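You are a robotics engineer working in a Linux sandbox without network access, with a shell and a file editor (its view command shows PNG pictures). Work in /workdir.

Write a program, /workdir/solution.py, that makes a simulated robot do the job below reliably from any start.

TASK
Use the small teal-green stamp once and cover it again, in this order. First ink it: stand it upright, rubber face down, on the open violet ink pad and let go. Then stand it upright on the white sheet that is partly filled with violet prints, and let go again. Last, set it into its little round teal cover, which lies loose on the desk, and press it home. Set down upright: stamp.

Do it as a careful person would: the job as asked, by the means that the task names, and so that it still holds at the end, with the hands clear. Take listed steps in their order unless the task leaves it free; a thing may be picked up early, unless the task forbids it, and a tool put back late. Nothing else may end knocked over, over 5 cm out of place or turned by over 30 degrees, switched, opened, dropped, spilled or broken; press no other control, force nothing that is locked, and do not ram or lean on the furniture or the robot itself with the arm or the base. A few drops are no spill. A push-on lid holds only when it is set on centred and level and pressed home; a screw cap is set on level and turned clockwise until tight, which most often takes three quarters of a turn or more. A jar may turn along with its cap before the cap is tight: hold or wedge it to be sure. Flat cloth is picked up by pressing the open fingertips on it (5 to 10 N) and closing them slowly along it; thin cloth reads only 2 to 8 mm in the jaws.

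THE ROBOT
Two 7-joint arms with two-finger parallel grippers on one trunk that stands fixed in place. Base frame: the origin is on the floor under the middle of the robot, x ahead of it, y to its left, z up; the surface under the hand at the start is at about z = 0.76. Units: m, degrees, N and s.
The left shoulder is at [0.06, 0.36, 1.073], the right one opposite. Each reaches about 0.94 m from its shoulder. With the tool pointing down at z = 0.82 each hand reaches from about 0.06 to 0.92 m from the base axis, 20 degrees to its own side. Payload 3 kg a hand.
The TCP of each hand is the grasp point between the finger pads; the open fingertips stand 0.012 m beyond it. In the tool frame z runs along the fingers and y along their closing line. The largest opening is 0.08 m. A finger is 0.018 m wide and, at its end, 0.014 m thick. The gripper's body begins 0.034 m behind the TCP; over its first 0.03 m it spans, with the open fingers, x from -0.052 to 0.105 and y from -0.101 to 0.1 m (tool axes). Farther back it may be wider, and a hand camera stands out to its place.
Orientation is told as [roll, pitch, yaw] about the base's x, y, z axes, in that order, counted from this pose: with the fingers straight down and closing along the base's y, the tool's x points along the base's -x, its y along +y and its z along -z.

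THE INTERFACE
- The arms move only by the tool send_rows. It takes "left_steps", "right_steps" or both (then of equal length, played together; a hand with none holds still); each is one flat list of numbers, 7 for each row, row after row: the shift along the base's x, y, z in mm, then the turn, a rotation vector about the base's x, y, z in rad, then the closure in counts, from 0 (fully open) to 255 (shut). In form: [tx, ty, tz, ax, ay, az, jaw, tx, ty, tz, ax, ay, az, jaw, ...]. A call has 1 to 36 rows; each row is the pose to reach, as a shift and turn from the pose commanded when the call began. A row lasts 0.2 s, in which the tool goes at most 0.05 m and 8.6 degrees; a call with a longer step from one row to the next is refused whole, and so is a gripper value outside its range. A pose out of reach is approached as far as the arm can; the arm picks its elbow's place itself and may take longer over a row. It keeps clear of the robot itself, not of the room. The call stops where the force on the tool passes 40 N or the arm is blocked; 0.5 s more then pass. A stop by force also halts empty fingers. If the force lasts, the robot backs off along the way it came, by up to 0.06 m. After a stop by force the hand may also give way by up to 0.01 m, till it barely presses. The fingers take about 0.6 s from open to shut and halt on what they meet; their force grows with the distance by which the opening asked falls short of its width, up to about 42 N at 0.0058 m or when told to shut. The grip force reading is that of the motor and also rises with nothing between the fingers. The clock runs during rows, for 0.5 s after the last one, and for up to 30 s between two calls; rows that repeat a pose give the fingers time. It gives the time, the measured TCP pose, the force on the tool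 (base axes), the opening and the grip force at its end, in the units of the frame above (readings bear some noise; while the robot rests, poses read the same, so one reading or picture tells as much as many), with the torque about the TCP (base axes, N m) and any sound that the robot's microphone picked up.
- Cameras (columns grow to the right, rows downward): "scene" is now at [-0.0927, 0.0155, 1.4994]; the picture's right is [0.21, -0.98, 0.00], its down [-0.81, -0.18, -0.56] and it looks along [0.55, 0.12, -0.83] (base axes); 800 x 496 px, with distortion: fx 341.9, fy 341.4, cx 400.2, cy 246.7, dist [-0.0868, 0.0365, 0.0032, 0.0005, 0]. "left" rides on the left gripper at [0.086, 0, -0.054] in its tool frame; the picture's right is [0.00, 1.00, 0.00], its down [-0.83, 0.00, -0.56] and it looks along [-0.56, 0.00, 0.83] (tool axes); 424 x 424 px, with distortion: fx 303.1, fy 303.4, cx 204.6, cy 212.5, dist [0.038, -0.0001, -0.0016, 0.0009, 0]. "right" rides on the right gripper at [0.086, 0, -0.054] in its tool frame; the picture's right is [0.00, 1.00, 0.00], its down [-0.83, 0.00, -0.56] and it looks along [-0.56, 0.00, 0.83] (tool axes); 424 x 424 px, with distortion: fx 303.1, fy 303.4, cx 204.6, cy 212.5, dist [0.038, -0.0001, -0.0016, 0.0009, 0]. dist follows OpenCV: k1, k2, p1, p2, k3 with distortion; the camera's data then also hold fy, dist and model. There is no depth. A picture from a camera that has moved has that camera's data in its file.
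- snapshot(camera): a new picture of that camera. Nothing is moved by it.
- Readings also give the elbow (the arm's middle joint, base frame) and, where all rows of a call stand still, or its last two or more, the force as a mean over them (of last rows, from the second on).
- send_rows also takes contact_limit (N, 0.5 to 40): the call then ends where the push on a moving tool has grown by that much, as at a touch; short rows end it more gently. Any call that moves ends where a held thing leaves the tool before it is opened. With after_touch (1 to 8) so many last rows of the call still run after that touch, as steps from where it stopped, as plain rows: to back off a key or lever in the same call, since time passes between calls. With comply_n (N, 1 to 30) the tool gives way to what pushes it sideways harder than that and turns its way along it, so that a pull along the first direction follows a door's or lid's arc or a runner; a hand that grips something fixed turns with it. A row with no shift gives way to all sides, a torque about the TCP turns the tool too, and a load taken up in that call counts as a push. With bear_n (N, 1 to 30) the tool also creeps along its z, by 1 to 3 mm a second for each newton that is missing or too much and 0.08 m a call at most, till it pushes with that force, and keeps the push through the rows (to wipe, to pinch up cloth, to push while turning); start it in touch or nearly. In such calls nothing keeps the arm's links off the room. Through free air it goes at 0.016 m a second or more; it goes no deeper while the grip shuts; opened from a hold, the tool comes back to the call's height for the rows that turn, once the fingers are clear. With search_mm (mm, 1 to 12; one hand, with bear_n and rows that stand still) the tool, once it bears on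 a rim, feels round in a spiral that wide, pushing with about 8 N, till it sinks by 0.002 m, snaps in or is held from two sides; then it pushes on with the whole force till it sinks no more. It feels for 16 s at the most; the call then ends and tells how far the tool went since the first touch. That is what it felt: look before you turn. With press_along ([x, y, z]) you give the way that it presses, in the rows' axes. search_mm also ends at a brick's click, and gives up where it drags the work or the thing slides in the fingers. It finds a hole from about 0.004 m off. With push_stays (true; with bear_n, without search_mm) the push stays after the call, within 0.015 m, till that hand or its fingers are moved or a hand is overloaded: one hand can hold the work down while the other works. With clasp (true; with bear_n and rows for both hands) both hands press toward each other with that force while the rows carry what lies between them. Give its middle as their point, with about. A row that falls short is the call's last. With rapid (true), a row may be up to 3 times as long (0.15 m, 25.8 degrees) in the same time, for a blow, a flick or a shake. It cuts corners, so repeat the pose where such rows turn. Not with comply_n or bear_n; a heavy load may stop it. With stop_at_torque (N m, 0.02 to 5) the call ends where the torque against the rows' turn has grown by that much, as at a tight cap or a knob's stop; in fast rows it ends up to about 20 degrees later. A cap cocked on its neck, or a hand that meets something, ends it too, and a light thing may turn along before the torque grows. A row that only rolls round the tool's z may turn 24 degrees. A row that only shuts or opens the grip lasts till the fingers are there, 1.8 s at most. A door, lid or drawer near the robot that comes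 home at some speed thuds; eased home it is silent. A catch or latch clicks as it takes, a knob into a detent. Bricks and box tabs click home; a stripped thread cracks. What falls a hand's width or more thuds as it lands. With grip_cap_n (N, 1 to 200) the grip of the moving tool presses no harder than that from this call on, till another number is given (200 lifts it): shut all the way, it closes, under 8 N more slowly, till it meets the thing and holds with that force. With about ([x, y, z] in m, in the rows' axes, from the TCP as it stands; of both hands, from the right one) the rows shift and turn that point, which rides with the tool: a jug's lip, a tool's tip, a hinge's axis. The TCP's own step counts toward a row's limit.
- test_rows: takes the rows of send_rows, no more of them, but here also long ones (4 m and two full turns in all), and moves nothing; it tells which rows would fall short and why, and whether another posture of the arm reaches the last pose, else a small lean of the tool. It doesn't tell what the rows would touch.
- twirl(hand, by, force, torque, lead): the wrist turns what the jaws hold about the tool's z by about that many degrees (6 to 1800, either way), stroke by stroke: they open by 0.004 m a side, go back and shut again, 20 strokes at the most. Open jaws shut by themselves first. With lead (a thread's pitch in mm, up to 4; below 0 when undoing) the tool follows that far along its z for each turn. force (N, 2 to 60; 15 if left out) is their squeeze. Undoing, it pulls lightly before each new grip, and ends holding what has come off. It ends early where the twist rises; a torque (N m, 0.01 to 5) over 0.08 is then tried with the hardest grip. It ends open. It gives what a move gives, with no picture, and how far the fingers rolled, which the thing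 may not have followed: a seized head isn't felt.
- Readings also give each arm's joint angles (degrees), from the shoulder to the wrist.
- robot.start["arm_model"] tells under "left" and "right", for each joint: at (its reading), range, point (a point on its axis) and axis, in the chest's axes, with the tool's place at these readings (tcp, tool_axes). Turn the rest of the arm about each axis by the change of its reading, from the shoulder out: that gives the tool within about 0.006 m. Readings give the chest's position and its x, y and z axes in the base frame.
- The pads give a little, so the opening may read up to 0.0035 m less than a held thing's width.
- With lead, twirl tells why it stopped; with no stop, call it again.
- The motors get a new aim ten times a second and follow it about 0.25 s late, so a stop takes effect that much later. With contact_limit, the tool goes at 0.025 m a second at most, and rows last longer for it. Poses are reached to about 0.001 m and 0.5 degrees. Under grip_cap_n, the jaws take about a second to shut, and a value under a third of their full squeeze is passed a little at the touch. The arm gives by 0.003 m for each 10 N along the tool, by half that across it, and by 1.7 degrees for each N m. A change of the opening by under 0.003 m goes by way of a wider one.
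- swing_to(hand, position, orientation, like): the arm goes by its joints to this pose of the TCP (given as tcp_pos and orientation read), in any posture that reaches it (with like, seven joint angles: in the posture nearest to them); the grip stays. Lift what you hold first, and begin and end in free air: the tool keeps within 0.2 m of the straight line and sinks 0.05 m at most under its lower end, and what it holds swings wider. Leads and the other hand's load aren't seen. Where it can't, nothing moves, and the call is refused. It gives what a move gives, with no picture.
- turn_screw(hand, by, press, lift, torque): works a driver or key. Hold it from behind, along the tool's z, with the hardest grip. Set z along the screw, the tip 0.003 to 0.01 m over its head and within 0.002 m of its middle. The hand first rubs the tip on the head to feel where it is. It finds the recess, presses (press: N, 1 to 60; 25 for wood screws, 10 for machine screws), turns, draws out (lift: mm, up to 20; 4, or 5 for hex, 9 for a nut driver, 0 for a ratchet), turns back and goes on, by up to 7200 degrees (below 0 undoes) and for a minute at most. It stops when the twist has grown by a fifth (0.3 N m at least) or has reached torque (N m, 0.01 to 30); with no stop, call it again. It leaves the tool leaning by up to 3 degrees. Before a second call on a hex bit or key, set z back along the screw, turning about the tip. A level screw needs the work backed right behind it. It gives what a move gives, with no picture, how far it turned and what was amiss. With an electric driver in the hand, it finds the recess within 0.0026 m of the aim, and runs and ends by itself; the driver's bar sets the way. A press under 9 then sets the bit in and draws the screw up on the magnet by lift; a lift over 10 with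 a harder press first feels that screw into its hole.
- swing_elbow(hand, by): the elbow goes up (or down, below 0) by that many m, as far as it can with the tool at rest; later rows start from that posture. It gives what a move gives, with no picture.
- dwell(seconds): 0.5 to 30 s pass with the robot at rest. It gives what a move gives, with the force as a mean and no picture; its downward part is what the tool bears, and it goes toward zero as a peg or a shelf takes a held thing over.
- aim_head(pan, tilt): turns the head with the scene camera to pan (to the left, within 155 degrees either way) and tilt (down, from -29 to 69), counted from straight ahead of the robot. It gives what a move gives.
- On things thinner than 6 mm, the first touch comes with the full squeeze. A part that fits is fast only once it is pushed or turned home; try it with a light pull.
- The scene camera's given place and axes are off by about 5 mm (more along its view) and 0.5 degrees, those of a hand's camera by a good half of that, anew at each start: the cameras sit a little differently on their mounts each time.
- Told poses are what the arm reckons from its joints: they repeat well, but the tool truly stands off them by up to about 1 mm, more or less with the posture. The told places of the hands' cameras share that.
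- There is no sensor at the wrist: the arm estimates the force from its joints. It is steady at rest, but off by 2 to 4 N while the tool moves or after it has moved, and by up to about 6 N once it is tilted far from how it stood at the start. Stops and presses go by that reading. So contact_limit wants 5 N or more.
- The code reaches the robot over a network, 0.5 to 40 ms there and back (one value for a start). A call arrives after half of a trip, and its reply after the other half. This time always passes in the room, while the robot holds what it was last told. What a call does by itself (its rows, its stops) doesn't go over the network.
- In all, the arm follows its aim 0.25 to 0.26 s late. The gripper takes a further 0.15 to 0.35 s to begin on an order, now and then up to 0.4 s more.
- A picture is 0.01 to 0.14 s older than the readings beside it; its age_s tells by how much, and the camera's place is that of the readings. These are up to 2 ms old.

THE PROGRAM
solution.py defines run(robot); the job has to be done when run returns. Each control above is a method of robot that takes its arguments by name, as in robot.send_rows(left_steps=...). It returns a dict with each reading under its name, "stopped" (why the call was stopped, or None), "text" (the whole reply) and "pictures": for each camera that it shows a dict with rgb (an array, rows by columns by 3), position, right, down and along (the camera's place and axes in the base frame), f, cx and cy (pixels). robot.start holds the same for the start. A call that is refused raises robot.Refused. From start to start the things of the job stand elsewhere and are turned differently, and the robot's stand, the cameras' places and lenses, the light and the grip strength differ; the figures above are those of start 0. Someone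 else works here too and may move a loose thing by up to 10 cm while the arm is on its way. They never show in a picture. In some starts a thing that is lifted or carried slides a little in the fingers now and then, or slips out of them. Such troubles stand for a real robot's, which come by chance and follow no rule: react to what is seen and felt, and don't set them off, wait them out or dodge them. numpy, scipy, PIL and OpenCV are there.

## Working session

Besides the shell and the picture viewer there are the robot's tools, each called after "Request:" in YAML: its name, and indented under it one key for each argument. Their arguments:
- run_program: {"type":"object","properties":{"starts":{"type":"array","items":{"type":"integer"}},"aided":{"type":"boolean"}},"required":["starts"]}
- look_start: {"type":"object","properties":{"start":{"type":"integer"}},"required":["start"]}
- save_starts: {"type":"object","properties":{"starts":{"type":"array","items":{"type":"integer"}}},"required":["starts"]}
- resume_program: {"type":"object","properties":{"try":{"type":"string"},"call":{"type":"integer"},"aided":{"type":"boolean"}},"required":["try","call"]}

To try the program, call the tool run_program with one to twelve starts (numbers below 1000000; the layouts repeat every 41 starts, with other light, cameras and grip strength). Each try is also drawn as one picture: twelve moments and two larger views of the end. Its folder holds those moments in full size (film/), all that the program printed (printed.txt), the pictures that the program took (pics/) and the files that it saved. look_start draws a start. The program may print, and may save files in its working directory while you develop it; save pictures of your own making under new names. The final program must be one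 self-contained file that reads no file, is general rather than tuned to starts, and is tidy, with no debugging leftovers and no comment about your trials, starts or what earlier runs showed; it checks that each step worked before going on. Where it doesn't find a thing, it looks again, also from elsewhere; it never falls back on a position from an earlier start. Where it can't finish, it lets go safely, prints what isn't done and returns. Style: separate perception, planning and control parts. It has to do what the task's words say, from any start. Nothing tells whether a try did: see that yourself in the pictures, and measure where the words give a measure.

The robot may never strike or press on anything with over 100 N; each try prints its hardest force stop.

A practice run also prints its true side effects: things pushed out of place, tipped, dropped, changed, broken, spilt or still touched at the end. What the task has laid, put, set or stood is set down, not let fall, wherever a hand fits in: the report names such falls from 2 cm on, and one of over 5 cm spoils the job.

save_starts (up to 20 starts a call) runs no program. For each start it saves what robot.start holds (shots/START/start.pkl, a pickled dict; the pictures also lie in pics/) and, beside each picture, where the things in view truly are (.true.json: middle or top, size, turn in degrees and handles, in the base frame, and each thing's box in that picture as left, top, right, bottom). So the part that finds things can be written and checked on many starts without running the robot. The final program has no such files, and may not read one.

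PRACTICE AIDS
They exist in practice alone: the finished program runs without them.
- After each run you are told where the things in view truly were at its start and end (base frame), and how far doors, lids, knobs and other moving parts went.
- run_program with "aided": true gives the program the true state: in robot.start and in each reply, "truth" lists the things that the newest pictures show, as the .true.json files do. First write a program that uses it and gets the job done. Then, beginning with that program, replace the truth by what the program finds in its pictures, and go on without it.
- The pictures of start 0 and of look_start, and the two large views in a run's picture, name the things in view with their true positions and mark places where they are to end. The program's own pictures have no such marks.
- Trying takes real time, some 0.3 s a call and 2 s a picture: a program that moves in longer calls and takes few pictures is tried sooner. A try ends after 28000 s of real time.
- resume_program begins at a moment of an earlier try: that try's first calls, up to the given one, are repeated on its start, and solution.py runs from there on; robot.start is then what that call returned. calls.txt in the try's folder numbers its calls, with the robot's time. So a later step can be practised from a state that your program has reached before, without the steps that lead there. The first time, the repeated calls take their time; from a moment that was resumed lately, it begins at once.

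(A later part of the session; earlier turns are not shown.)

```bash
cd /workdir && cat src/40_flat.py src/45_things.py src/50_arm.py
```

```text
# ----------------------------------------------------------------------------
# Perception: the ink pad and the sheet, by their colours and sizes
# ----------------------------------------------------------------------------
@dataclass(frozen=True)
class Rectangle:
    centre: np.ndarray
    turn: float
    size: tuple

    def depth(self, points):
        """How far inside the nearest edge the points lie."""
        offsets = points - self.centre
        return np.minimum(*(side / 2 - np.abs(offsets @ heading(self.turn + a)) for side, a in zip(self.size, (0, 90))))


def fit_rectangle(evidence, patch, size):
    """The rectangle of a given size with the highest mean evidence, and that mean."""
    cells = Patch.around((0, 0), np.hypot(*size) / 2, patch.cell).places(0.0)
    best, best_mean = None, -np.inf
    for turn in np.arange(0.0, 180.0, 3.0):
        kernel = np.clip(0.5 + Rectangle(np.zeros(3), turn, size).depth(cells) / patch.cell, 0, 1).astype(np.float32)
        means = cv2.filter2D(evidence.astype(np.float32), -1, kernel / kernel.sum(), borderType=cv2.BORDER_CONSTANT)
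        if means.max() > best_mean:
            best = Rectangle(patch.place(*np.unravel_index(means.argmax(), means.shape)), turn, size)
            best_mean = means.max()
    return best, best_mean


def vote(masks, seen):
    """1 where most of the views that see a cell say yes, -1 where they don't, 0 where none sees it."""
    yes, count = np.sum(np.logical_and(masks, seen), 0), np.sum(seen, 0)
    return np.where(count == 0, 0, np.where(2 * yes > count, 1, -1))


def find_pad(views, patch):
    maps, seen = zip(*(view.from_above(patch, DESK_Z + PAD_HEIGHT / 2) for view in views))
    evidence = vote([violet(rgb) for rgb in maps], seen)
    pad, mean = fit_rectangle(evidence, patch, PAD_SIZE)
    inside = evidence[pad.depth(patch.places()) > 0.004]
    return pad if mean > 0.4 and (inside < 0).mean() < 0.1 else None


def paper_and_ink(view, patch):
    """Maps of printed-on paper, of the violet ink on it, and of what the view sees."""
    rgb, seen = view.from_above(patch)
    bluer = tints(smooth(rgb, 0.7))[1]
    wider_than_a_print = disc(0.014 / patch.cell)
    ground = cv2.morphologyEx(np.where(seen, bluer, 1).astype(np.float32), cv2.MORPH_OPEN, wider_than_a_print)
    bright = cv2.morphologyEx(rgb[..., 1] * seen, cv2.MORPH_CLOSE, wider_than_a_print)
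    ink = seen & (bluer - ground > 0.1) & (ground > 0.0) & (ground < 0.38) & (bright > 70) & (rgb[..., 1] < 0.9 * bright)
    printed = opened(closed(ink, 0.015 / patch.cell), 0.012 / patch.cell)
    ink &= grown(printed, 0.025 / patch.cell)
    if ink.sum() * patch.cell ** 2 < 0.0003:
        return np.zeros_like(seen), np.zeros_like(seen), seen
    tint, level = np.median(ground[ink]), np.median(bright[ink])
    return seen & (bluer > tint - 0.09) & (ground < 0.42) & (bright > 0.5 * level), ink, seen


def find_sheet(views, patch):
    """The middle of the prints on the sheet, and the blank spot nearest to the sheet's centre; or None."""
    papers, inks, seen = zip(*(paper_and_ink(view, patch) for view in views))
    seen = [shown & ink.any() for shown, ink in zip(seen, inks)]
    ink = np.any(inks, 0)
    sheet, mean = fit_rectangle(vote(papers, seen) + 0.5 * ink, patch, SHEET_SIZE)
    places = patch.places()
    ink &= sheet.depth(places) > 0
    if mean < 0.7 or ink.sum() * patch.cell ** 2 < 0.002:
        return None
    blank = np.minimum(ndimage.distance_transform_edt(~closed(ink, 0.035 / patch.cell)) * patch.cell, 0.018)
    worth = 10 * blank - np.linalg.norm(places - sheet.centre, axis=-1) - (sheet.depth(places) < 0.04)
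    return places[ink].mean(0), places[np.unravel_index(worth.argmax(), worth.shape)]


def on_sheet(view, point):
    """Whether a view shows the printed sheet all round a point."""
    patch = Patch.around(point, 0.12, 0.002)
    paper, _, seen = paper_and_ink(view, patch)
    around = seen & (apart(patch.places(), point) < 0.03)
    return around.sum() * patch.cell ** 2 > 0.0005 and paper[around].mean() > 0.9


# ----------------------------------------------------------------------------
# Perception: the things of the job, as last seen
# Each has a place (None while it is lost) and finds itself anew in views.
# ----------------------------------------------------------------------------
class Thing:
    name = ""
    place = None

    def find(self, views, desk):
        """Updates the place from some views; False if they don't show the thing."""
        raise NotImplementedError

    def bears(self, stamp):
        """Whether the stamp stands where it is meant to stand on this thing."""
        return not stamp.fallen and apart(stamp.foot, self.place) < 0.015 and abs(stamp.foot[2] - self.place[2]) < 0.004


class TealThing(Thing):
    shape = None
    piece = None

    def find(self, views, desk):
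        piece = (self.piece and follow_piece(views[-1], self.piece)) or find_piece(views, desk, self.shape)
        self.piece = piece or self.piece
        return piece is not None


class Stamp(TealThing):
    name = "the teal stamp"
    shape = STAMP

    @property
    def place(self):
        return self.piece and self.piece.foot


class Cover(TealThing):
    name = "the teal cover"
    shape = COVER

    @property
    def place(self):
        return self.piece and self.piece.foot + COVER_FLOOR * UP

    def hidden_in(self, view):
        return view.without([self.piece.middle + 1.15 * (self.piece.surface - self.piece.middle)])


class LostStamp(Stamp):
    """The stamp while nothing is known of its pose. It takes two views to find it."""

    def __init__(self, cover):
        self.cover = cover

    def find(self, views, desk):
        stamp = find_fallen_stamp([self.cover.hidden_in(view) for view in views], desk)
        self.piece = stamp and settled(stamp, self.cover.piece)
        return stamp is not None


class Pad(Thing):
    name = "the violet ink pad"

    def find(self, views, desk):
        pad = find_pad(views, Patch.covering(desk.corners(SURVEY_WIDTH), 0.002))
        if pad:
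            self.place = pad.centre + PAD_HEIGHT * UP
        return pad is not None


class Sheet(Thing):
    name = "the printed sheet"
    prints = None

    def find(self, views, desk):
        if self.place is not None and on_sheet(views[-1], self.place):
            return True
        found = find_sheet(views, Patch.covering(desk.corners(SURVEY_WIDTH), 0.003))
        if found:
            self.prints, self.place = found
        return found is not None


# ----------------------------------------------------------------------------
# Planning: the arm's kinematics and shape
# A pose is [x, y, z, yaw, pitch, roll] of the TCP. The yaw counts whole turns, and a
# positive pitch raises the camera's side of the hand.
# ----------------------------------------------------------------------------
TOOL_DOWN = np.diag([-1.0, 1.0, -1.0])
CAMERA_IN_TOOL = np.array([0.086, 0.0, -0.054])
CAMERA_LEAN = 34.0
LEAST_ELBOW_BEND = 22.0
FULL_OPENING = 0.08
GRASP_OPENING = 0.05
FALLEN_OPENING = 0.036


def tool_axes(pose):
    pose = np.asarray(pose, float)
    turn = Rotation.from_euler("ZYX", pose[..., 3:].reshape(-1, 3), degrees=True).as_matrix()
    return turn.reshape(pose.shape[:-1] + (3, 3)) @ TOOL_DOWN


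def make_poses(position, yaw, pitch=0.0, roll=0.0):
    position = np.asarray(position, float)
    return np.stack(np.broadcast_arrays(*np.moveaxis(position, -1, 0), yaw, pitch, roll), -1).astype(float)


def shifted(pose, by):
    return pose + make_poses(by, 0.0)


def box_corners(xs, ys, zs):
    return np.array([(x, y, z) for x in xs for y in ys for z in zs])


def finger_solids(opening, slack=0.0):
    """Convex pieces that enclose the fingers, in the tool frame."""
    solids = []
    for side in (-1, 1):
        inner = opening / 2 - 0.001
        tip = box_corners((-0.010, 0.010), side * (inner + np.array([0, 0.017])), (-0.009, 0.013))
        root = box_corners((-0.012, 0.012), side * (inner + np.array([0.012, 0.030])), (-0.036,))
        knee = box_corners((-0.010, 0.010), side * (inner + np.array([0.004, 0.021])), (-0.008,))
        solids += [tip, np.vstack([root, knee])]
    return [corners + slack * np.sign(corners - corners.mean(0)) for corners in solids]


def with_radius(centres, radius):
    return np.column_stack([centres, np.full(len(centres), radius)])


# Balls (x, y, z, radius) in the tool frame: palm, the box on its back, camera, flange and its plug.
HAND_BALLS = np.vstack([
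    with_radius(box_corners((-0.022, 0.0, 0.022), np.linspace(-0.098, 0.098, 9), (-0.038,)), 0.004),
    with_radius(box_corners((-0.012, 0.012), (-0.085, 0.085), (-0.085,)), 0.021),
    with_radius(box_corners((-0.051,), (-0.017, 0.0, 0.017), (-0.043, -0.08)), 0.002),
    with_radius(box_corners((0.093,), (0.0,), (-0.059,)), 0.021),
    with_radius(box_corners((-0.015, 0.015), (-0.075, 0.075), (-0.12,)), 0.025),
    with_radius(box_corners((0.0,), (0.0,), (-0.125, -0.155, -0.19, -0.22, -0.25)), 0.05)])
# Balls (back from the wrist, toward the trunk, radius) and (along the elbow's axis, radius).
FOREARM_BALLS = np.array([(0, -0.005, 0.052), (0, 0.04, 0.055), (0, 0.085, 0.05), (0.07, 0.09, 0.042),
                          (0.14, 0.06, 0.048), (0.2, 0.02, 0.06), (0.26, 0, 0.06), (0.32, 0, 0.06)])
ELBOW_BALLS = np.array([(-0.06, 0.062), (0.06, 0.062)])


def finger_balls(opening):
    return np.vstack([with_radius(box_corners((0.0,), np.array([-1, 1]) * (opening / 2 + out), (z,)), 0.011)
                      for out, z in ((0.007, 0.003), (0.018, -0.022))])


def cross_matrix(v):
    return np.cross(np.eye(3), v)


class Arm:
    """Kinematics of one arm for many postures at once (rows of joint angles in rad)."""

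    def __init__(self, model, chest_position, chest_axes):
        chest = np.array(chest_axes, float).T
        self.zero = np.radians(model["at"])
        self.limits = np.radians(model["range"])
        self.limits[3, 0] = np.radians(LEAST_ELBOW_BEND)
        self.points = np.array(model["point"]) @ chest.T + chest_position
        self.axes = unit(np.array(model["axis"]) @ chest.T)
        self.tcp = chest @ model["tcp"] + chest_position
        self.tool = Rotation.from_matrix(chest @ np.array(model["tool_axes"]).T).as_matrix()
        self.shoulder = self.points[0]
        self.side = np.sign(self.shoulder[1])
        self.forearm_sign = np.sign(self.axes[4] @ (self.points[4] - self.points[3]))
        self.flange_depth = (self.tcp - self.points[5]) @ self.tool[:, 2]
        flange = self.tcp - self.flange_depth * self.tool[:, 2]
        self.span = np.linalg.norm(np.diff([*self.points[[1, 3, 5]], flange], axis=0), axis=1).sum()
        self.crosses = [(cross_matrix(axis), cross_matrix(axis) @ cross_matrix(axis)) for axis in self.axes]

    def forward(self, q):
        """TCP, tool axes, and a point on each joint's axis with that axis."""
        turn, shift = np.tile(np.eye(3), (len(q), 1, 1)), np.zeros((len(q), 3))
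        points, axes = [], []
        for point, axis, (once, twice), angle in zip(self.points, self.axes, self.crosses, (q - self.zero).T):
            points.append(turn @ point + shift)
            axes.append(turn @ axis)
            angle = angle[:, None, None]
            turn = turn @ (np.eye(3) + np.sin(angle) * once + (1 - np.cos(angle)) * twice)
            shift = points[-1] - turn @ point
        return turn @ self.tcp + shift, turn @ self.tool, np.stack(points, 1), np.stack(axes, 1)

    def follow(self, q, poses, steps=2):
        """The nearest postures that give the poses, as the robot picks them, with their frames and misses."""
        wanted = tool_axes(poses)
        for step in range(steps + 1):
            frames = tcp, tool, points, axes = self.forward(q)
            twist = 0.5 * np.cross(tool, wanted, axis=1).sum(2)
            miss = np.hstack([poses[:, :3] - tcp, twist])
            if step == steps:
                return q, frames, np.linalg.norm(miss[:, :3], axis=1) + 0.1 * np.linalg.norm(twist, axis=1)
            jacobian = np.concatenate([np.cross(axes, tcp[:, None] - points), axes], 2)
            normal = jacobian.transpose(0, 2, 1) @ jacobian + 2e-5 * np.eye(6)
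            change = (jacobian @ np.linalg.solve(normal, miss[..., None]))[..., 0]
            q = np.clip(q + np.clip(change, -0.4, 0.4), *self.limits.T)

    def may_reach(self, poses):
        """False for poses that are plainly too far away."""
        flange = poses[:, :3] - self.flange_depth * tool_axes(poses)[:, :, 2]
        return np.linalg.norm(flange - self.shoulder, axis=1) < self.span

    def slack(self, q):
        """How many degrees each posture is from the nearest end of a joint's range."""
        return np.degrees(np.minimum(q - self.limits[:, 0], self.limits[:, 1] - q).min(1))

    def balls(self, frames, tip_balls):
        """Centres and radii of balls that enclose the arm; those of tip_balls come first."""
        tcp, tool, points, axes = frames
        own = np.vstack([tip_balls, HAND_BALLS])
        back, inward = -self.forearm_sign * axes[:, None, 4], -self.side * axes[:, None, 5]
        centres = [tcp[:, None] + own[:, :3] @ tool.transpose(0, 2, 1),
                   points[:, None, 4] + FOREARM_BALLS[:, :1] * back + FOREARM_BALLS[:, 1:2] * inward,
                   points[:, None, 3] + ELBOW_BALLS[:, :1] * axes[:, None, 3]]
        return np.concatenate(centres, 1), np.concatenate([own[:, -1], FOREARM_BALLS[:, -1], ELBOW_BALLS[:, -1]])
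```

```bash
cd /workdir && cat src/60_plan.py src/70_hand.py
```

```text
# ----------------------------------------------------------------------------
# Planning: clear paths
# A path is an array of poses, joined by straight lines.
# ----------------------------------------------------------------------------
LOW_THINGS = 0.013          # anything flat may lie anywhere on the desk, up to this height
WALL_DOUBT = 0.012
AMPLE_MARGIN = 0.04
UNREACHED = -9.0
CRUISE_HEIGHT = 0.10
HOVER = 0.055
GRASP_HEIGHT = 0.030
CARRY_HEIGHTS = (0.026, 0.062)
YAWS = np.arange(-270.0, 271.0, 15.0)
GRASP_PITCHES = (0.0, 18.0, -18.0, -25.0, 32.0, 44.0)
RIGHTING_PITCHES = ((-22.0, 58.0), (41.0, -36.0))      # as far as the desk lets the hand turn


class Obstacles:
    """The desk with its walls, and a map of the heights of the tall things on it."""

    def __init__(self, desk, patch=None, heights=None):
        self.desk = desk
        self.patch = patch or Patch.covering(desk.corners(SURVEY_WIDTH), 0.004)
        self.heights = np.zeros((self.patch.rows, self.patch.cols)) if heights is None else heights
        if self.heights.any():
            cells, nearest = ndimage.distance_transform_edt(self.heights == 0, return_indices=True)
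            self.distance, self.top = cells * self.patch.cell, DESK_Z + self.heights[tuple(nearest)]
        else:
            self.distance, self.top = np.ones_like(self.heights), self.heights

    def changed(self, place, radius, height):
        """The same with another height inside a circle."""
        inside = apart(self.patch.places(), place) < radius
        return Obstacles(self.desk, self.patch, np.where(inside, height, self.heights))

    def to_tall_things(self, points):
        row, col = (np.clip(np.round(i).astype(int), 0, n - 1)
                    for i, n in zip(self.patch.index(points), self.heights.shape))
        return np.hypot(self.distance[row, col], np.maximum(points[..., 2] - self.top[row, col], 0))

    def margin(self, centres, radii, tips):
        """Free room around sets of balls. The first few, the tips, may come down to the desk."""
        walls = self.desk.room(centres) - radii - WALL_DOUBT
        things = 2.5 * (self.to_tall_things(centres) - radii)
        floor = 3.0 * (centres[..., 2] - radii - DESK_Z - LOW_THINGS)[:, tips:]
        return np.minimum(np.minimum(walls, things).min(1), floor.min(1))


def leg_lengths(paths):
    """How long each straight piece takes, in full-speed rows."""
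    legs = np.diff(paths, axis=-2)
    return np.maximum(np.linalg.norm(legs[..., :3], axis=-1) / 0.04, np.linalg.norm(legs[..., 3:], axis=-1) / 8.0)


def as_paths(*poses):
    return np.stack(np.broadcast_arrays(*poses), -2)


def placed(poses, position):
    return np.concatenate([np.broadcast_to(position, poses[..., :3].shape), poses[..., 3:]], -1)


def raised(poses, z):
    return shifted(poses, np.maximum(z - poses[..., 2:3], 0) * UP)


def risk(margin):
    return np.where(margin > 0, 60 * (1 - np.minimum(margin / AMPLE_MARGIN, 1)) ** 2, np.inf)


@dataclass(frozen=True)
class Carry:
    """How to take the stamp and move it."""
    approach: np.ndarray        # path that ends over the grasp
    transfer: np.ndarray        # path of the lifted stamp
    cost: float


class Planner:
    """Chooses paths for one arm, as it stands, by following them with a model of the arm."""

    def __init__(self, arm, joints, pose, opening, obstacles):
        self.arm, self.joints, self.pose, self.obstacles = arm, joints, pose, obstacles
        self.fingers = finger_balls(opening)

    def margins(self, q, frames, tips, obstacles):
        room = obstacles.margin(*self.arm.balls(frames, tips), len(tips))
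        return np.minimum(room, AMPLE_MARGIN * (self.arm.slack(q) - 1) / 12)

    def trace(self, q, paths, tips, obstacles):
        """The postures at the ends of paths, and the margins on the way and at the ends.

        A path that begins in a tight spot is judged by how much tighter it gets.
        """
        q = np.broadcast_to(q, (len(paths), 7)).copy()
        last = self.margins(q, self.arm.forward(q), tips, obstacles)
        credit, least = np.maximum(0.004 - last, 0), np.full(len(q), AMPLE_MARGIN)
        live = np.ones(len(q), bool)
        for begin, end, length in zip(paths[:, :-1].swapaxes(0, 1), paths[:, 1:].swapaxes(0, 1), leg_lengths(paths).T):
            count = np.ceil(1.4 * length)
            for step in range(1, int(count.max(initial=0)) + 1):
                on = np.flatnonzero(live & (step <= count))
                if len(on):
                    poses = begin[on] + (step / count[on])[:, None] * (end - begin)[on]
                    q[on], frames, miss = self.arm.follow(q[on], poses)
                    live[on] = miss < 0.002
                    last[on] = self.margins(q[on], frames, tips, obstacles)
                    least[on] = np.minimum(least[on], last[on] + credit[on])
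        return q, np.where(live, least, UNREACHED), np.where(live, last, UNREACHED)

    def is_clear(self, *poses):
        return self.trace(self.joints, as_paths(self.pose, *poses)[None], self.fingers, self.obstacles)[1][0] > 0

    def ways(self, goals):
        """Paths to the goals: straight over the top, then with the turn made early, late or at roomy places."""
        desk = self.obstacles.desk
        start = np.broadcast_to(self.pose, goals.shape)
        first, last = raised(start, DESK_Z + CRUISE_HEIGHT), raised(goals, DESK_Z + CRUISE_HEIGHT)
        ahead, left = desk.local(self.pose[:3])
        aside = min(left, desk.wall - 0.3)
        beside, inner, behind, outer = (desk.place(a, b, max(first[0, 2], DESK_Z + height)) for a, b, height in (
            (ahead, aside, 0.2), (desk.near + 0.1, aside, 0.2),
            (desk.near - 0.12, left, 0.34), (desk.near - 0.09, aside, 0.34)))
        middles = [(first, last), (placed(goals, first[:, :3]), last), (first, placed(start, last[:, :3])),
                   (placed(start, beside), placed(goals, beside)), (placed(start, inner), placed(goals, inner)),
                   (placed(goals, inner), last), (placed(start, inner), last),
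                   (placed(start, behind), placed(start, outer))]
        return np.array([as_paths(start, first, *middle, last, goals) for middle in middles])

    def reach(self, goals):
        """For each goal the best path, the posture at its end and its cost."""
        ways = self.ways(goals)
        length = leg_lengths(ways).sum(-1)
        q, cost = np.zeros(length.shape + (7,)), np.full(length.shape, np.inf)
        q[0], least, last = self.trace(self.joints, ways[0], self.fingers, self.obstacles)
        cost[0] = length[0] + risk(least)
        hopeful = length + np.where(last == UNREACHED, 0, risk(last)) < cost[0] - 2
        hopeful[0] = False
        hopeful &= self.arm.may_reach(goals)
        q[hopeful], least, _ = self.trace(self.joints, ways[hopeful], self.fingers, self.obstacles)
        cost[hopeful] = length[hopeful] + risk(least)
        best = np.argmin(cost, 0), np.arange(len(goals))
        return ways[best], q[best], cost[best]

    def route(self, goals, dislike=0.0):
        """The path to the best of some goals, or None."""
        paths, _, cost = self.reach(goals)
        cost = cost + dislike
        return paths[np.argmin(cost)] if np.isfinite(cost).any() else None

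    def route_to_view(self, point, distance, lean=10.0, turn=0.0):
        """A path to a pose whose camera sees the point from that distance, or None.

        It looks about lean degrees off the vertical, and turn degrees off the way from the shoulder.
        """
        yaw = bearing(point - self.arm.shoulder) + turn
        leans, offs = (a.ravel() for a in np.meshgrid(lean + np.arange(0, 37, 12), np.arange(-105, 106, 15)))
        turns = make_poses(np.zeros(3), yaw + offs, CAMERA_LEAN - leans)
        along = np.array([-np.sin(np.radians(CAMERA_LEAN)), 0, np.cos(np.radians(CAMERA_LEAN))])
        goals = shifted(turns, point - tool_axes(turns) @ (CAMERA_IN_TOOL + distance * along))
        return self.route(goals, 0.6 * (leans - lean) + 0.3 * np.abs(offs))

    def route_to_rest(self, outward):
        """A path to a high pose in front of the shoulder, as nearly that far to the arm's own side as it can be."""
        offs = np.arange(0.0, 0.36, 0.07)
        places = self.arm.shoulder + [0.36, 0, 0.03] + np.outer(self.arm.side * (outward - offs), [0, 1, 0])
        return self.route(make_poses(places, 0.0), 150 * offs)

    def stances(self, grasps, around):
        """Approach paths, postures and costs of some poses that hold the stamp."""
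        hovers = shifted(grasps, HOVER * UP)
        paths, q, cost = self.reach(hovers)
        on = np.isfinite(cost)
        q[on], least, _ = self.trace(q[on], as_paths(hovers, grasps)[on], finger_balls(GRASP_OPENING), around)
        cost[on] += risk(least)
        return paths, q, cost

    def transfers(self, q, grasps, ends, around):
        """For each pair of grasp and end pose the best way between them, and its cost.

        The stamp stays low and over the desk where it can, so that little comes of a slip.
        """
        sideways = np.cross(UP, unit(ends[0, :3] - grasps[0, :3] + 1e-6))
        detours = np.array([(share, turned, aside) for share in (0.3, 0.7) for turned in (share, 0.0, 1.0)
                            for aside in (0.0, -0.05, 0.05, -0.1, 0.1, -0.16, 0.16)])
        pair = np.repeat(np.arange(len(grasps)), len(detours))
        share, turned, aside = np.tile(detours, (len(grasps), 1)).T[..., None]
        first, change = grasps[pair], (ends - grasps)[pair]
        middles = placed(first + turned * change, (first + share * change)[:, :3] + aside * sideways)
        tips = np.vstack([finger_balls(0.02), held_stamp_balls(grasps[0])])
        for height in CARRY_HEIGHTS:
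            lifted = raised(as_paths(grasps[pair], middles, ends[pair]), DESK_Z + height + GRASP_HEIGHT)
            paths = np.concatenate([grasps[pair, None], lifted, ends[pair, None]], 1)
            _, least, _ = self.trace(q[pair], paths, tips, around)
            cost = leg_lengths(paths).sum(1) + risk(least) + 40 * ~around.desk.holds(middles[:, :3], 0.05)
            if np.isfinite(cost).any():
                break
        best = np.argmin(cost.reshape(len(grasps), -1), 1) + len(detours) * np.arange(len(grasps))
        return lifted[best], cost[best] + 1000 * (height - CARRY_HEIGHTS[0])

    def carry(self, foot, goal, around):
        """The best way to bring the stamp from foot to goal, or None. Around leaves the stamp out."""
        best = None
        for pitch in GRASP_PITCHES:
            dislike = 0.5 * abs(pitch)
            if best and best.cost - leg_lengths(best.approach).sum() - leg_lengths(best.transfer).sum() < dislike:
                break
            grasps, ends = (make_poses(place + GRASP_HEIGHT * UP, YAWS, pitch) for place in (foot, goal))
            approaches, q, pick_cost = self.stances(grasps, around)
            if not np.isfinite(pick_cost).any():
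                continue
            ways, _, place_cost = self.stances(ends, around)
            place_cost = place_cost - leg_lengths(ways).sum(1)
            guess = pick_cost[:, None] + place_cost + np.abs(YAWS[:, None] - YAWS) / 8.0
            pick, place = np.unravel_index(np.argsort(guess, None)[:min(12, np.isfinite(guess).sum())], guess.shape)
            if len(pick):
                transfers, cost = self.transfers(q[pick], grasps[pick], ends[place], around)
                cost = cost + pick_cost[pick] + place_cost[place] + dislike
                i = np.argmin(cost)
                if cost[i] < (best.cost if best else np.inf):
                    best = Carry(approaches[pick[i]], transfers[i], cost[i])
        return best

    def righting(self, stamp, around):
        """The best way to take the fallen stamp and turn it up so far that it settles on its face, or None.

        One that is propped too steeply for that is first laid flat.
        """
        best, spot = None, righting_spot(stamp)
        for pitch, utmost in RIGHTING_PITCHES:
            most = abs(utmost - pitch)
            turn = min(stamp.tilt, most) if stamp.tilt < most + SELF_RIGHTING else stamp.tilt - LYING_TILT
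            grasps = np.array([grasp_pose(stamp, yaw, pitch) for yaw in (-180.0, 180.0)])
            for grasp, approach, q, pick_cost in zip(grasps, *self.stances(grasps, around)):
                if np.isinf(pick_cost):
                    continue
                turns = make_poses(np.zeros(3), grasp[3] + np.arange(-180.0, 181.0, 15.0), pitch + np.sign(utmost) * turn)
                ends = np.array([resting_pose(pose, in_tool(stamp, grasp), spot) for pose in turns])
                paths = as_paths(grasp, shifted(grasp, 0.02 * UP), shifted(ends, 0.015 * UP), ends)
                _, least, _ = self.trace(q, paths, finger_balls(GRASP_OPENING), around)
                topple = spot - 0.06 * np.sign(utmost) * heading(ends[:, 3])
                cost = pick_cost + leg_lengths(paths).sum(1) + risk(least) + 40 * ~around.desk.holds(topple, 0.02)
                if cost.min() < (best.cost if best else np.inf):
                    best = Carry(approach, paths[np.argmin(cost), 1:], cost.min())
        return best

    def onward(self, goal):
        """The path that takes the lifted stamp to over a goal, or None."""
        turns = shifted(self.pose, goal + GRASP_HEIGHT * UP - self.pose[:3])
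        for turn in (0.0, 30.0, 60.0, 100.0, 150.0):
            ends = turns + make_poses(np.zeros(3), np.unique([-turn, turn]))
            paths, cost = self.transfers(np.tile(self.joints, (len(ends), 1)), np.tile(self.pose, (len(ends), 1)),
                                         ends, self.obstacles)
            if np.isfinite(cost).any():
                return paths[np.argmin(cost)]
        return None


def held_stamp_balls(grasp):
    return with_radius(np.outer([-0.022, -0.008], UP @ tool_axes(grasp)), 0.013)


def in_tool(piece, pose):
    return piece.moved(tool_axes(pose).T, -pose[:3] @ tool_axes(pose))


def in_base(piece, pose):
    return piece.moved(tool_axes(pose), pose[:3])


def grasp_pose(stamp, yaw, pitch):
    """The pose for gripping the stamp's neck. For a fallen one the hand leans toward its top, which sets the yaw."""
    neck = stamp.foot + GRASP_HEIGHT * stamp.axis
    if not stamp.fallen:
        return make_poses(neck, yaw, pitch)
    across = bearing(np.sign(pitch) * stamp.axis)
    pose = make_poses(neck, across + 360 * round((yaw - across) / 360), pitch)
    fingers = tool_axes(pose)[:, 2]
    return shifted(pose, fingers / fingers[2] * 0.008 * np.sin(np.radians(stamp.tilt)))


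def righting_spot(stamp):
    """A flat place for the fallen stamp to stand: where it lies, or downhill from what it is propped on."""
    if abs(stamp.tilt - LYING_TILT) < 1:
        return np.append(stamp.middle[:2], stamp.level)
    downhill = heading(bearing(stamp.axis)) * (-1 if 45 < stamp.tilt < LYING_TILT else 1)
    return np.append(stamp.middle[:2], stamp.level) + 0.04 * downhill


def resting_pose(pose, held, place):
    """The pose, turned like a given one, that has the held stamp all but down, with its foot over a place."""
    stamp = in_base(held, pose)
    return shifted(pose, place + 0.002 * UP - np.append(stamp.foot[:2], stamp.level))


def upright_pose(pose, held, foot):
    """The pose nearest to a given one that has the held stamp upright with its foot at a point."""
    axis = tool_axes(pose) @ held.axis
    about = np.cross(axis, UP)
    tool = Rotation.from_rotvec(unit(about + 1e-12) * np.arccos(np.clip(axis[2], -1, 1))).as_matrix() @ tool_axes(pose)
    yaw, pitch, roll = Rotation.from_matrix(tool @ TOOL_DOWN).as_euler("ZYX", degrees=True)
    return make_poses(foot - tool @ held.foot, yaw + 360 * round((pose[3] - yaw) / 360), pitch, roll)


def peeking_pose(pose):
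    """A pose close by from which the camera sees, past the held stamp, what lies under this one."""
    return shifted(pose, (0.006 + 0.0007 * max(pose[4], 0)) * heading(pose[3]))


# ----------------------------------------------------------------------------
# Control: the robot's calls
# ----------------------------------------------------------------------------
ROWS_A_CALL = 20
SETTLING_ROWS = 3
GRIP_FORCE = 25.0
TOUCH_FORCE = 6.0
CREEP = 0.025               # the pace at which a row is a millimetre long


class Body:
    """The robot with its latest readings."""

    def __init__(self, robot):
        self.robot, self.readings = robot, robot.start
        self.sounds = ""

    def act(self, control, **arguments):
        try:
            self.readings = getattr(self.robot, control)(**arguments)
        except self.robot.Refused as refusal:
            raise Trouble(f"the robot refused a move ({refusal})") from refusal
        self.sounds += "".join(line for line in self.readings["text"].splitlines() if line.startswith("heard"))
        return self.readings

    def picture(self, camera):
        return View.of(self.robot.snapshot(camera=camera)["pictures"][camera])


class Hand:
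    """One arm with its gripper and camera."""

    def __init__(self, body, name):
        start = body.robot.start
        self.body, self.name = body, name
        self.arm = Arm(start["arm_model"][name], start["chest position"], start["chest axes"])
        self.aim = np.zeros(6)
        self.aim = self.pose
        self.jaws = FULL_OPENING
        told, tool = View.of(start["pictures"][name]), tool_axes(self.pose)
        self.camera_place, self.camera_axes = (told.position - self.pose[:3]) @ tool, tool.T @ told.axes
        self.correction = None

    def reading(self, what):
        return self.body.readings[f"{self.name}_{what}"]

    @property
    def pose(self):
        """The measured pose, with as many whole turns of yaw as the aim has."""
        roll, pitch, yaw = self.reading("orientation")
        return make_poses(self.reading("tcp_pos"), yaw + 360 * round((self.aim[3] - yaw) / 360), pitch, roll)

    @property
    def holding(self):
        return self.jaws == 0 and self.reading("opening") > 0.010

    def planner(self, obstacles):
        return Planner(self.arm, np.radians(self.reading("joint angles")), self.aim, self.reading("opening"), obstacles)

    def dress(self, view):
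        """A picture of this hand's camera, placed by the measured pose and with the fingers blanked."""
        tcp, tool = self.pose[:3], tool_axes(self.pose)
        view = replace(view, position=tcp + tool @ self.camera_place, axes=tool @ self.camera_axes)
        if self.correction is not None:
            view = view.corrected(self.correction)
        slack = 0.004 if self.correction is None else 0.0
        return view.without([tcp + corners @ tool.T for corners in finger_solids(self.reading("opening"), slack)])

    def look(self):
        return self.dress(self.body.picture(self.name))

    def play(self, poses, **options):
        """Sends poses as rows. Tells why they were cut short, or None."""
        counts = float(np.clip(255 * (1 - self.jaws / FULL_OPENING), 0, 255))
        for first in range(0, len(poses), ROWS_A_CALL):
            part = np.array(poses[first:first + ROWS_A_CALL])
            turns = Rotation.from_matrix(tool_axes(part) @ tool_axes(self.aim).T).as_rotvec()
            rows = np.column_stack([1000 * (part[:, :3] - self.aim[:3]), turns, np.full(len(part), counts)])
            stopped = self.body.act("send_rows", **{f"{self.name}_steps": rows.ravel().tolist()}, **options)["stopped"]
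            self.aim = part[-1]
            if stopped:
                self.aim = self.pose
                return stopped
        return None

    def move(self, path, pace=1.0, settle=SETTLING_ROWS, **options):
        """Follows a path, halting briefly at its corners. Tells why it was cut short, or None."""
        poses, last = [], self.aim
        for goal in np.reshape(path, (-1, 6)):
            count = int(np.ceil(leg_lengths(np.array([last, goal]))[0] / pace - 1e-3))
            if count:
                poses += [*np.linspace(last, goal, count + 1)[1:], goal]
            last = goal
        return self.play(poses + [last] * settle, **options)

    def travel(self, path, pace=1.0, **options):
        """Follows a path through free air, and makes sure of having got there."""
        if path is None:
            raise Trouble(f"the {self.name} arm has no clear way")
        stopped = self.move(path, pace, **options)
        if stopped:
            raise Trouble(f"the {self.name} arm was {stopped}")
        miss, self.aim = np.linalg.norm((self.pose - self.aim)[:3]), self.pose
        if miss > 0.004:
            raise Trouble(f"the {self.name} arm fell short")

    def feel_to(self, pose):
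        """Goes slowly to a pose close to things. Tells whether it got there without a touch."""
        stopped = self.move(pose, 0.08, contact_limit=10.0)
        self.aim = self.pose
        return not stopped

    def open(self, width):
        self.jaws = width
        self.play([self.aim] * 5)

    def grip(self):
        """Shuts the jaws gently and tells the width of what they hold."""
        self.jaws = 0.0
        self.play([self.aim] * 7, grip_cap_n=GRIP_FORCE)
        return self.reading("opening")

    def touch_down(self, depth, force=TOUCH_FORCE):
        """Creeps down until it feels that force; False if there was nothing within that depth."""
        return bool(self.move(shifted(self.aim, -depth * UP), CREEP, settle=0, contact_limit=force))

    def dab(self, depth):
        """Pushes down in one stroke and eases off. Tells whether it met something firm.

        Paper creeps away under a lingering light touch, so none is made.
        """
        if self.play([shifted(self.aim, -depth * UP)]):
            return False
        give = self.pose[2] - self.aim[2]
        self.play([shifted(self.aim, (give + 0.001) * UP)])
        return give > 0.002

    def raise_elbow(self):
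        self.body.act("swing_elbow", hand=self.name, by=0.2)
        self.aim = self.pose
```

```bash
cd /workdir && cat src/80_job.py; cat harness.py
```

```text
# ----------------------------------------------------------------------------
# The job
# ----------------------------------------------------------------------------
ATTEMPTS = 10
CARRY_PACE = 0.4
LINE_UP_GAP = 0.005
DAB_DEPTH = 0.006           # the arm gives by this much, and so presses with about 10 N
HOME_DEPTHS = (0.007, 0.013)
RIM_SHIFTS = np.array([(0, 0), (2, 0), (-2, 0), (0, 2), (0, -2)]) / 1000
CALIBRATION_LOOKS = ((0.26, 10.0, -45.0), (0.15, 34.0, -45.0), (0.15, 34.0, 45.0), (0.26, 22.0, 45.0))
CLOSE_LOOKS = ((0.22, 22.0, 0.0), (0.26, 32.0, 60.0), (0.26, 32.0, -60.0))


class Job:
    def __init__(self, robot):
        self.body = Body(robot)
        self.hand, self.other = Hand(self.body, "left"), Hand(self.body, "right")
        self.stamp, self.pad, self.sheet, self.cover = Stamp(), Pad(), Sheet(), Cover()
        self.map = None             # the obstacles, without the teal stamp
        self.grasped = None         # the stamp in the tool's frame, as it was gripped
        self.held = None            # the same as it sits now
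        self.cover_misses = 0

    @property
    def desk(self):
        return self.map.desk

    @property
    def capped(self):
        return "snap" in self.body.sounds

    @property
    def carried(self):
        return in_base(self.held, self.hand.pose)

    def planner(self, hand=None):
        """A planner for an empty hand, which keeps clear of the stamp too."""
        obstacles = self.map
        if self.stamp.piece:
            top = self.stamp.piece.surface[..., 2].max()
            obstacles = obstacles.changed(self.stamp.piece.middle, 0.014, top - DESK_Z)
        return (hand or self.hand).planner(obstacles)

    # Looking around ---------------------------------------------------------
    def first_sight_of_desk(self):
        pictures = self.body.robot.start["pictures"]
        views = [View.of(pictures["scene"])] + [h.dress(View.of(pictures[h.name])) for h in (self.hand, self.other)]
        for pan in (0.0, 35.0, -35.0, None):
            desk = find_desk(views)
            if desk:
                return desk
            if pan is not None:
                self.body.act("aim_head", pan=pan, tilt=50.0)
                views.append(self.body.picture("scene"))
        raise Trouble("the desk is not in sight")

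    def looks(self, stations):
        """Views from those stations (point, distance, lean, turn) that the empty hand can get to."""
        for station in stations:
            path = self.planner().route_to_view(*station)
            if path is not None:
                self.hand.travel(path)
                yield self.hand.look()

    def row_of_stations(self, ahead, distance, lean=10.0, turn=0.0):
        desk = self.desk
        return [(desk.place(desk.near + ahead, desk.wall - aside), distance, lean, turn)
                for aside in np.arange(0.18, 0.63, 0.11)]

    def search(self, thing, near=None):
        """Looks for a thing near a point or where it was last seen, then all over the desk from several sides."""
        near = thing.place if near is None else near
        stations = [] if near is None else [(near, *look) for look in CLOSE_LOOKS]
        stations += self.row_of_stations(0.14, 0.3, 25.0, -50.0) + self.row_of_stations(0.38, 0.3, 25.0, 50.0)[::-1]
        stations += self.row_of_stations(0.25, 0.42, 20.0, 30.0)
        views = []
        for view in self.looks(stations):
            views.append(view)
            if thing.find(views[-5:], self.desk):
                return
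        raise Trouble(f"{thing.name} is nowhere to be seen")

    def seek_stamp(self, near=None):
        lost = LostStamp(self.cover)
        self.search(lost, near)
        self.stamp.piece = lost.piece

    def calibrate(self, earlier=()):
        """Finds out how the camera sits on the hand, from views of the prints."""
        views = [*earlier, *self.looks((self.sheet.prints, *look) for look in CALIBRATION_LOOKS)]
        self.hand.correction = calibrate(views, self.sheet.prints)

    def make_room(self):
        """Parks the idle arm and brings the working one in front of the body."""
        self.other.travel(self.planner(self.other).route_to_rest(0.14))
        self.hand.travel(self.planner().route_to_rest(-0.14))
        self.hand.raise_elbow()

    def survey(self):
        self.map = Obstacles(self.first_sight_of_desk())
        self.make_room()
        views = list(self.looks(self.row_of_stations(0.25, 0.42)))
        self.map = Obstacles(find_desk(views) or self.desk)
        if not (views and self.sheet.find(views, self.desk)):
            self.search(self.sheet)
        self.calibrate(views[-2:])
        if self.hand.correction is not None:
            views = [view.corrected(self.hand.correction) for view in views]
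        self.map = Obstacles(self.desk, self.map.patch, tall_things(views, self.desk, self.map.patch))
        for view in views:
            for piece, _ in find_pieces(view, self.desk):
                self.map = self.map.changed(piece.middle, 0.024, 0.0)
        for thing in (self.pad, self.cover):
            if not (views and thing.find(views, self.desk)):
                self.search(thing)
        if not (views and self.stamp.find(views, self.desk)):
            self.seek_stamp()

    # Picking up -------------------------------------------------------------
    def plan_carry(self, plan):
        """What plan makes of the working hand's planner, after a change of hands if only the other is up to it."""
        carry = plan(self.planner())
        if carry is None and plan(self.planner(self.other)):
            self.hand, self.other = self.other, self.hand
            self.make_room()
            if self.hand.correction is None:
                self.calibrate()
            carry = plan(self.planner())
        if carry is None:
            raise Trouble("neither arm has a way to move the stamp")
        return carry

    def spot_stamp(self):
        """Makes sure that the stamp is still under the open hand, and gives the exact pose for gripping it."""
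        expected = self.stamp.piece
        found = self.stamp.find([self.cover.hidden_in(self.hand.look())], self.desk) and self.stamp.piece
        if not found or apart(found.middle, expected.middle) > 0.012 or found.axis @ expected.axis < 0.95:
            raise Trouble("the stamp is not where it was")
        return grasp_pose(found, *self.hand.aim[3:5])

    def take(self, approach):
        hand = self.hand
        hand.jaws = FALLEN_OPENING if self.stamp.piece.fallen else GRASP_OPENING
        hand.travel(approach)
        grasp = self.spot_stamp()
        hand.travel(shifted(grasp, 0.03 * UP), 0.5)
        if hand.feel_to(grasp):
            hand.feel_to(self.spot_stamp())
        elif not self.stamp.piece.fallen:
            raise Trouble("the hand met something on its way down to the stamp")
        if not 0.012 < hand.grip() < 0.027:
            hand.open(GRASP_OPENING)
            raise Trouble("the fingers missed the stamp")
        self.grasped = self.held = in_tool(self.stamp.piece, hand.pose)

    def pick_up(self, target):
        """Takes the standing stamp and brings it to over the target."""
        carry = self.plan_carry(lambda planner: planner.carry(self.stamp.place, target.place, self.map))
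        self.take(carry.approach)
        self.hand.travel([*carry.transfer[:-1], peeking_pose(carry.transfer[-1])], CARRY_PACE)

    def stand_up(self):
        """Sets the fallen stamp back on its face."""
        carry = self.plan_carry(lambda planner: planner.righting(self.stamp.piece, self.map))
        self.take(carry.approach)
        spot = righting_spot(self.stamp.piece)
        end = resting_pose(carry.transfer[-1], self.held, spot)
        self.hand.travel([shifted(self.hand.aim, 0.02 * UP), shifted(end, 0.015 * UP)], CARRY_PACE)
        self.hand.feel_to(end)
        self.let_go(spot[2])
        if not self.stamp.find([self.hand.look()], self.desk):
            raise Trouble("the stamp is not seen standing again")

    # Setting down -----------------------------------------------------------
    def look_holding(self):
        """Sees how the stamp sits in the fingers now. Gives the view with the stamp blanked."""
        view, pose = self.hand.look(), self.hand.pose
        stamp = find_held_stamp(view, in_base(self.grasped, pose), tool_axes(pose))
        if stamp is None:
            self.put_back()
            raise Trouble("the stamp was not seen in the fingers")
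        self.held = in_tool(stamp, pose)
        return view.without([stamp.surface])

    def hover_over(self, place):
        path = self.hand.planner(self.map).onward(place)
        if path is not None:
            self.hand.travel([*path[:-1], peeking_pose(path[-1])], CARRY_PACE)
        return path is not None

    def look_round(self, target):
        """Looks for the target under the lifted stamp, and then from a ring of places round about."""
        ring = iter(target.place + 0.08 * heading(np.arange(0.0, 360.0, 60.0)))
        views = [self.look_holding()]
        while not target.find(views, self.desk):
            if not any(self.hover_over(place) for place in ring):
                return False
            views.append(self.look_holding())
        return True

    def close_in(self, target):
        """Gets the stamp over the target as it lies now."""
        for _ in range(4):
            if not self.look_round(target):
                break
            if apart(self.hand.aim, peeking_pose(placed(self.hand.aim, target.place))) < 0.02:
                return
            if not self.hover_over(target.place):
                break
        self.put_back()
        self.search(target)
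        raise Trouble(f"{target.name} had to be sought with an empty hand")

    def line_up(self, target, offset, tolerance):
        """Holds the stamp upright with its foot that far from the target's place, making up for slides."""
        hand = self.hand
        for _ in range(3):
            stamp, foot = self.carried, target.place + offset
            if apart(stamp.foot, foot) < tolerance and abs(stamp.foot[2] - foot[2]) < 0.002:
                return
            pose = upright_pose(hand.aim, self.held, foot)
            if stamp.tilt < 2 or not hand.planner(self.map).is_clear(pose):
                pose = shifted(hand.aim, foot - stamp.foot)
            if not hand.feel_to(pose):
                raise Trouble("the stamp was stopped before it was lined up")
            view = self.look_holding()
            if target is self.cover and not target.find([view], self.desk):
                raise Trouble("the cover is no longer seen under the stamp")

    def height_over(self, target):
        return self.carried.foot[2] - target.place[2]

    def press_on(self, target):
        """Presses the rubber face on the pad or the sheet."""
        self.line_up(target, LINE_UP_GAP * UP, 0.004)
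        if not self.hand.dab(self.height_over(target) + DAB_DEPTH) or self.height_over(target) > 0.005:
            raise Trouble(f"{target.name} was not felt where it should be")

    def seat_in_cover(self):
        """Lowers the stamp into the cover, a little to one side after a miss. False if it lands on the rim."""
        hand, rim = self.hand, COVER_RIM - COVER_FLOOR
        aside = RIM_SHIFTS[self.cover_misses % len(RIM_SHIFTS)] @ heading(hand.aim[3] + np.array([0.0, 90.0]))
        self.line_up(self.cover, aside + (rim + LINE_UP_GAP) * UP, 0.001)
        if not hand.touch_down(rim + LINE_UP_GAP + 0.012) or not hand.holding:
            raise Trouble("the cover was not felt")
        if not self.capped:
            self.look_holding()
        return self.capped or self.height_over(self.cover) < 0.0023

    def press_into_cover(self):
        """Presses the stamp home, and harder if no snap is heard. A miss may turn it in the fingers: it is put back."""
        if self.seat_in_cover():
            for depth in HOME_DEPTHS:
                self.hand.dab(depth)
                if self.capped:
                    return
        self.cover_misses += 1
        self.lift()
        self.put_back()
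        raise Trouble("the cover did not snap on")

    def lift(self):
        """Raises the held stamp to the height at which it is carried."""
        hand = self.hand
        hand.travel(raised(hand.aim, hand.aim[2] + DESK_Z + CARRY_HEIGHTS[0] - self.carried.level), 0.3)

    def let_go(self, level):
        self.stamp.piece = Piece(COVERED_STAMP if self.capped else STAMP, np.append(self.carried.foot[:2], level), UP)
        self.hand.open(GRASP_OPENING)
        self.held = None
        self.hand.travel(shifted(self.hand.aim, HOVER * UP), 0.4)

    def put_back(self):
        """Stands the held stamp where it came from, or else right where it is."""
        origin = self.stamp.piece
        if self.hover_over(origin.foot):
            self.hand.feel_to(resting_pose(self.hand.aim, self.held, origin.foot))
        else:
            self.hand.touch_down(self.carried.level - DESK_Z + 0.01)
        self.let_go(origin.level)

    def confirm(self, target):
        seen = self.stamp.find([self.hand.look()], self.desk)
        if not (seen and (self.capped or target.bears(self.stamp.piece))):
            raise Trouble(f"the stamp is not seen standing on {target.name}")

    # The steps --------------------------------------------------------------
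    def back_off(self):
        """Lifts the hand clear, and finds the stamp again if the hand does not hold it."""
        hand = self.hand
        if hand.holding and not self.stamp.piece.fallen:
            self.lift()
            return
        if self.held:
            if hand.holding:
                hand.touch_down(self.carried.level - DESK_Z + 0.003)
            self.let_go(DESK_Z)
        hand.travel(raised(hand.aim, DESK_Z + CRUISE_HEIGHT), 0.4)
        self.seek_stamp(self.stamp.place)

    def set_on(self, target):
        if not self.hand.holding:
            self.pick_up(target)
        self.close_in(target)
        if target is self.cover:
            self.press_into_cover()
        else:
            self.press_on(target)
        self.let_go(DESK_Z if self.capped else target.place[2])

    def bring(self, target):
        """Stands the stamp on a target and lets go, trying again after what goes wrong."""
        for attempt in range(ATTEMPTS):
            try:
                if attempt:
                    self.back_off()
                if self.stamp.piece.fallen:
                    self.stand_up()
                if not self.capped:
                    self.set_on(target)
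                self.confirm(target)
                return
            except Trouble as trouble:
                print(f"On the way to {target.name}: {trouble}.")
        raise Trouble(f"{ATTEMPTS} attempts failed")

    def withdraw(self):
        """Leaves the stamp standing and the hands clear."""
        if self.hand.holding:
            self.put_back()
        if self.map:
            self.hand.travel(self.planner().route_to_rest(-0.14))


def run(robot):
    job = Job(robot)
    steps = [("ink the stamp", job.pad), ("stamp the sheet", job.sheet), ("cover the stamp", job.cover)]
    try:
        job.survey()
        while steps:
            job.bring(steps[0][1])
            print(f"Done: {steps.pop(0)[0]}.")
    except Trouble as trouble:
        print(f"Gave up: {trouble}. Not done: {', '.join(step for step, _ in steps)}.")
    try:
        job.withdraw()
    except Trouble as trouble:
        print(f"The arm is not back at rest: {trouble}.")


# ---- practice only ----
import pickle as _pickle, time as _time, traceback as _traceback
np.set_printoptions(precision=1, suppress=True, linewidth=200)
_REC = [None]
_DBG = open('debug.txt', 'w'); _print = print
def _dbg(x): _print(x, file=_DBG, flush=True)
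def print(x): _dbg(x); (None if x.startswith('Done') else _print('%d %s' % (len(_REC[0].log) - 1, x)))
class _Recorder:
    def __init__(s, robot):
        s._r = robot; s.start = robot.start; s.Refused = robot.Refused; s.log = [('start', {}, s._strip(robot.start))]
        s.truth = {}; s._note(robot.start)
    def _strip(s, reply):
        r = dict(reply); r['pictures'] = {c: {k: v for k, v in p.items() if k != 'rgb'} for c, p in reply.get('pictures', {}).items()}
        return r
    def _note(s, reply):
        t = reply.get('truth') or []
        for x in (t['things'] if isinstance(t, dict) else t): s.truth[x['name']] = x
    def __getattr__(s, name):
        f = getattr(s._r, name)
        def call(**k):
            r = f(**k); s.log.append((name, k, s._strip(r))); s._note(r)
            extra = [x for x in r['text'].split('\n') if x.startswith(('heard', 'stopped')) or 'reach' in x]
            if extra and name != 'swing_elbow': _dbg('   [%d %s] %s' % (len(s.log) - 1, name, ' | '.join(x[:90] for x in extra)))
            return r
        return call
def _err(piece, name):
    t = _REC[0].truth.get(name)
    return '' if not t or piece is None else 'err %s true tilt %s' % (1000 * (piece.middle - t['centre']), t.get('tilt'))
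def _wrap(cls, name, after):
    f = getattr(cls, name)
    def g(self, *a, **k):
        r = f(self, *a, **k); _dbg('  %3d %s %s' % (len(_REC[0].log) - 1, name, after(self, r, *a))); return r
    setattr(cls, name, g)
def _held(j, r):
    s = j.carried
    return 'foot %s axis %s sup %.2f open %.1f z %.1f tilt %.1f %s' % (1000 * j.held.foot, 57.3 * j.held.axis[:2], s.support, 1000 * j.hand.reading('opening'), 1000 * (s.foot[2] - DESK_Z), s.tilt, _err(s, 'teal smile stamp'))
_wrap(Job, 'look_holding', _held)
_wrap(Job, 'calibrate', lambda j, r, *a: None if j.hand.correction is None else 1000 * j.hand.correction)
_wrap(Job, 'plan_carry', lambda j, c, t: '%s pitch %d>%d yaw %d>%d z %.3f cost %d' % (j.hand.name, c.transfer[0, 4], c.transfer[-1, 4], c.transfer[0, 3], c.transfer[-1, 3], c.transfer[0, 2], c.cost))
Stamp.find = Cover.find = TealThing.find
_wrap(Stamp, 'find', lambda s, r, *a: 'stamp %s' % r + (' %s tilt %d sup %.2f %s' % (1000 * s.place, s.piece.tilt, s.piece.support, _err(s.piece, 'teal smile stamp')) if r else ''))
_wrap(LostStamp, 'find', lambda s, r, *a: 'lost %s' % r + (' %s tilt %d level %.0f %s' % (1000 * s.place, s.piece.tilt, 1000 * (s.piece.level - DESK_Z), _err(s.piece, 'teal smile stamp')) if r else ''))
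_wrap(Cover, 'find', lambda s, r, *a: 'cover %s' % r + (' %s sup %.2f %s' % (1000 * s.place, s.piece.support, _err(s.piece, 'cover of the teal stamp')) if r else ''))
_wrap(Pad, 'find', lambda s, r, *a: 'pad %s' % r + (' %s' % (1000 * s.place) if r else ''))
_wrap(Sheet, 'find', lambda s, r, *a: 'sheet %s' % r + (' %s' % (1000 * s.place) if r else ''))
_wrap(Hand, 'touch_down', lambda h, r, *a: '%s z %.1f F %s' % (r, 1000 * (h.pose[2] - DESK_Z), h.reading('ft_force')))
_wrap(Hand, 'dab', lambda h, r, *a: '%s z %.1f F %s' % (r, 1000 * (h.pose[2] - DESK_Z), _REC[0].log[-2][2][h.name + '_ft_force']))
_run = run
def run(robot):
    rec = _REC[0] = _Recorder(robot); t = _time.process_time()
    try: _run(rec)
    except Exception: print(_traceback.format_exc())
    finally:
        print('calls, pictures %d, cpu %.0f' % (sum(n == 'snapshot' for n, _, _ in rec.log), _time.process_time() - t))
        _pickle.dump(rec.log, open('log.pkl', 'wb'))
```

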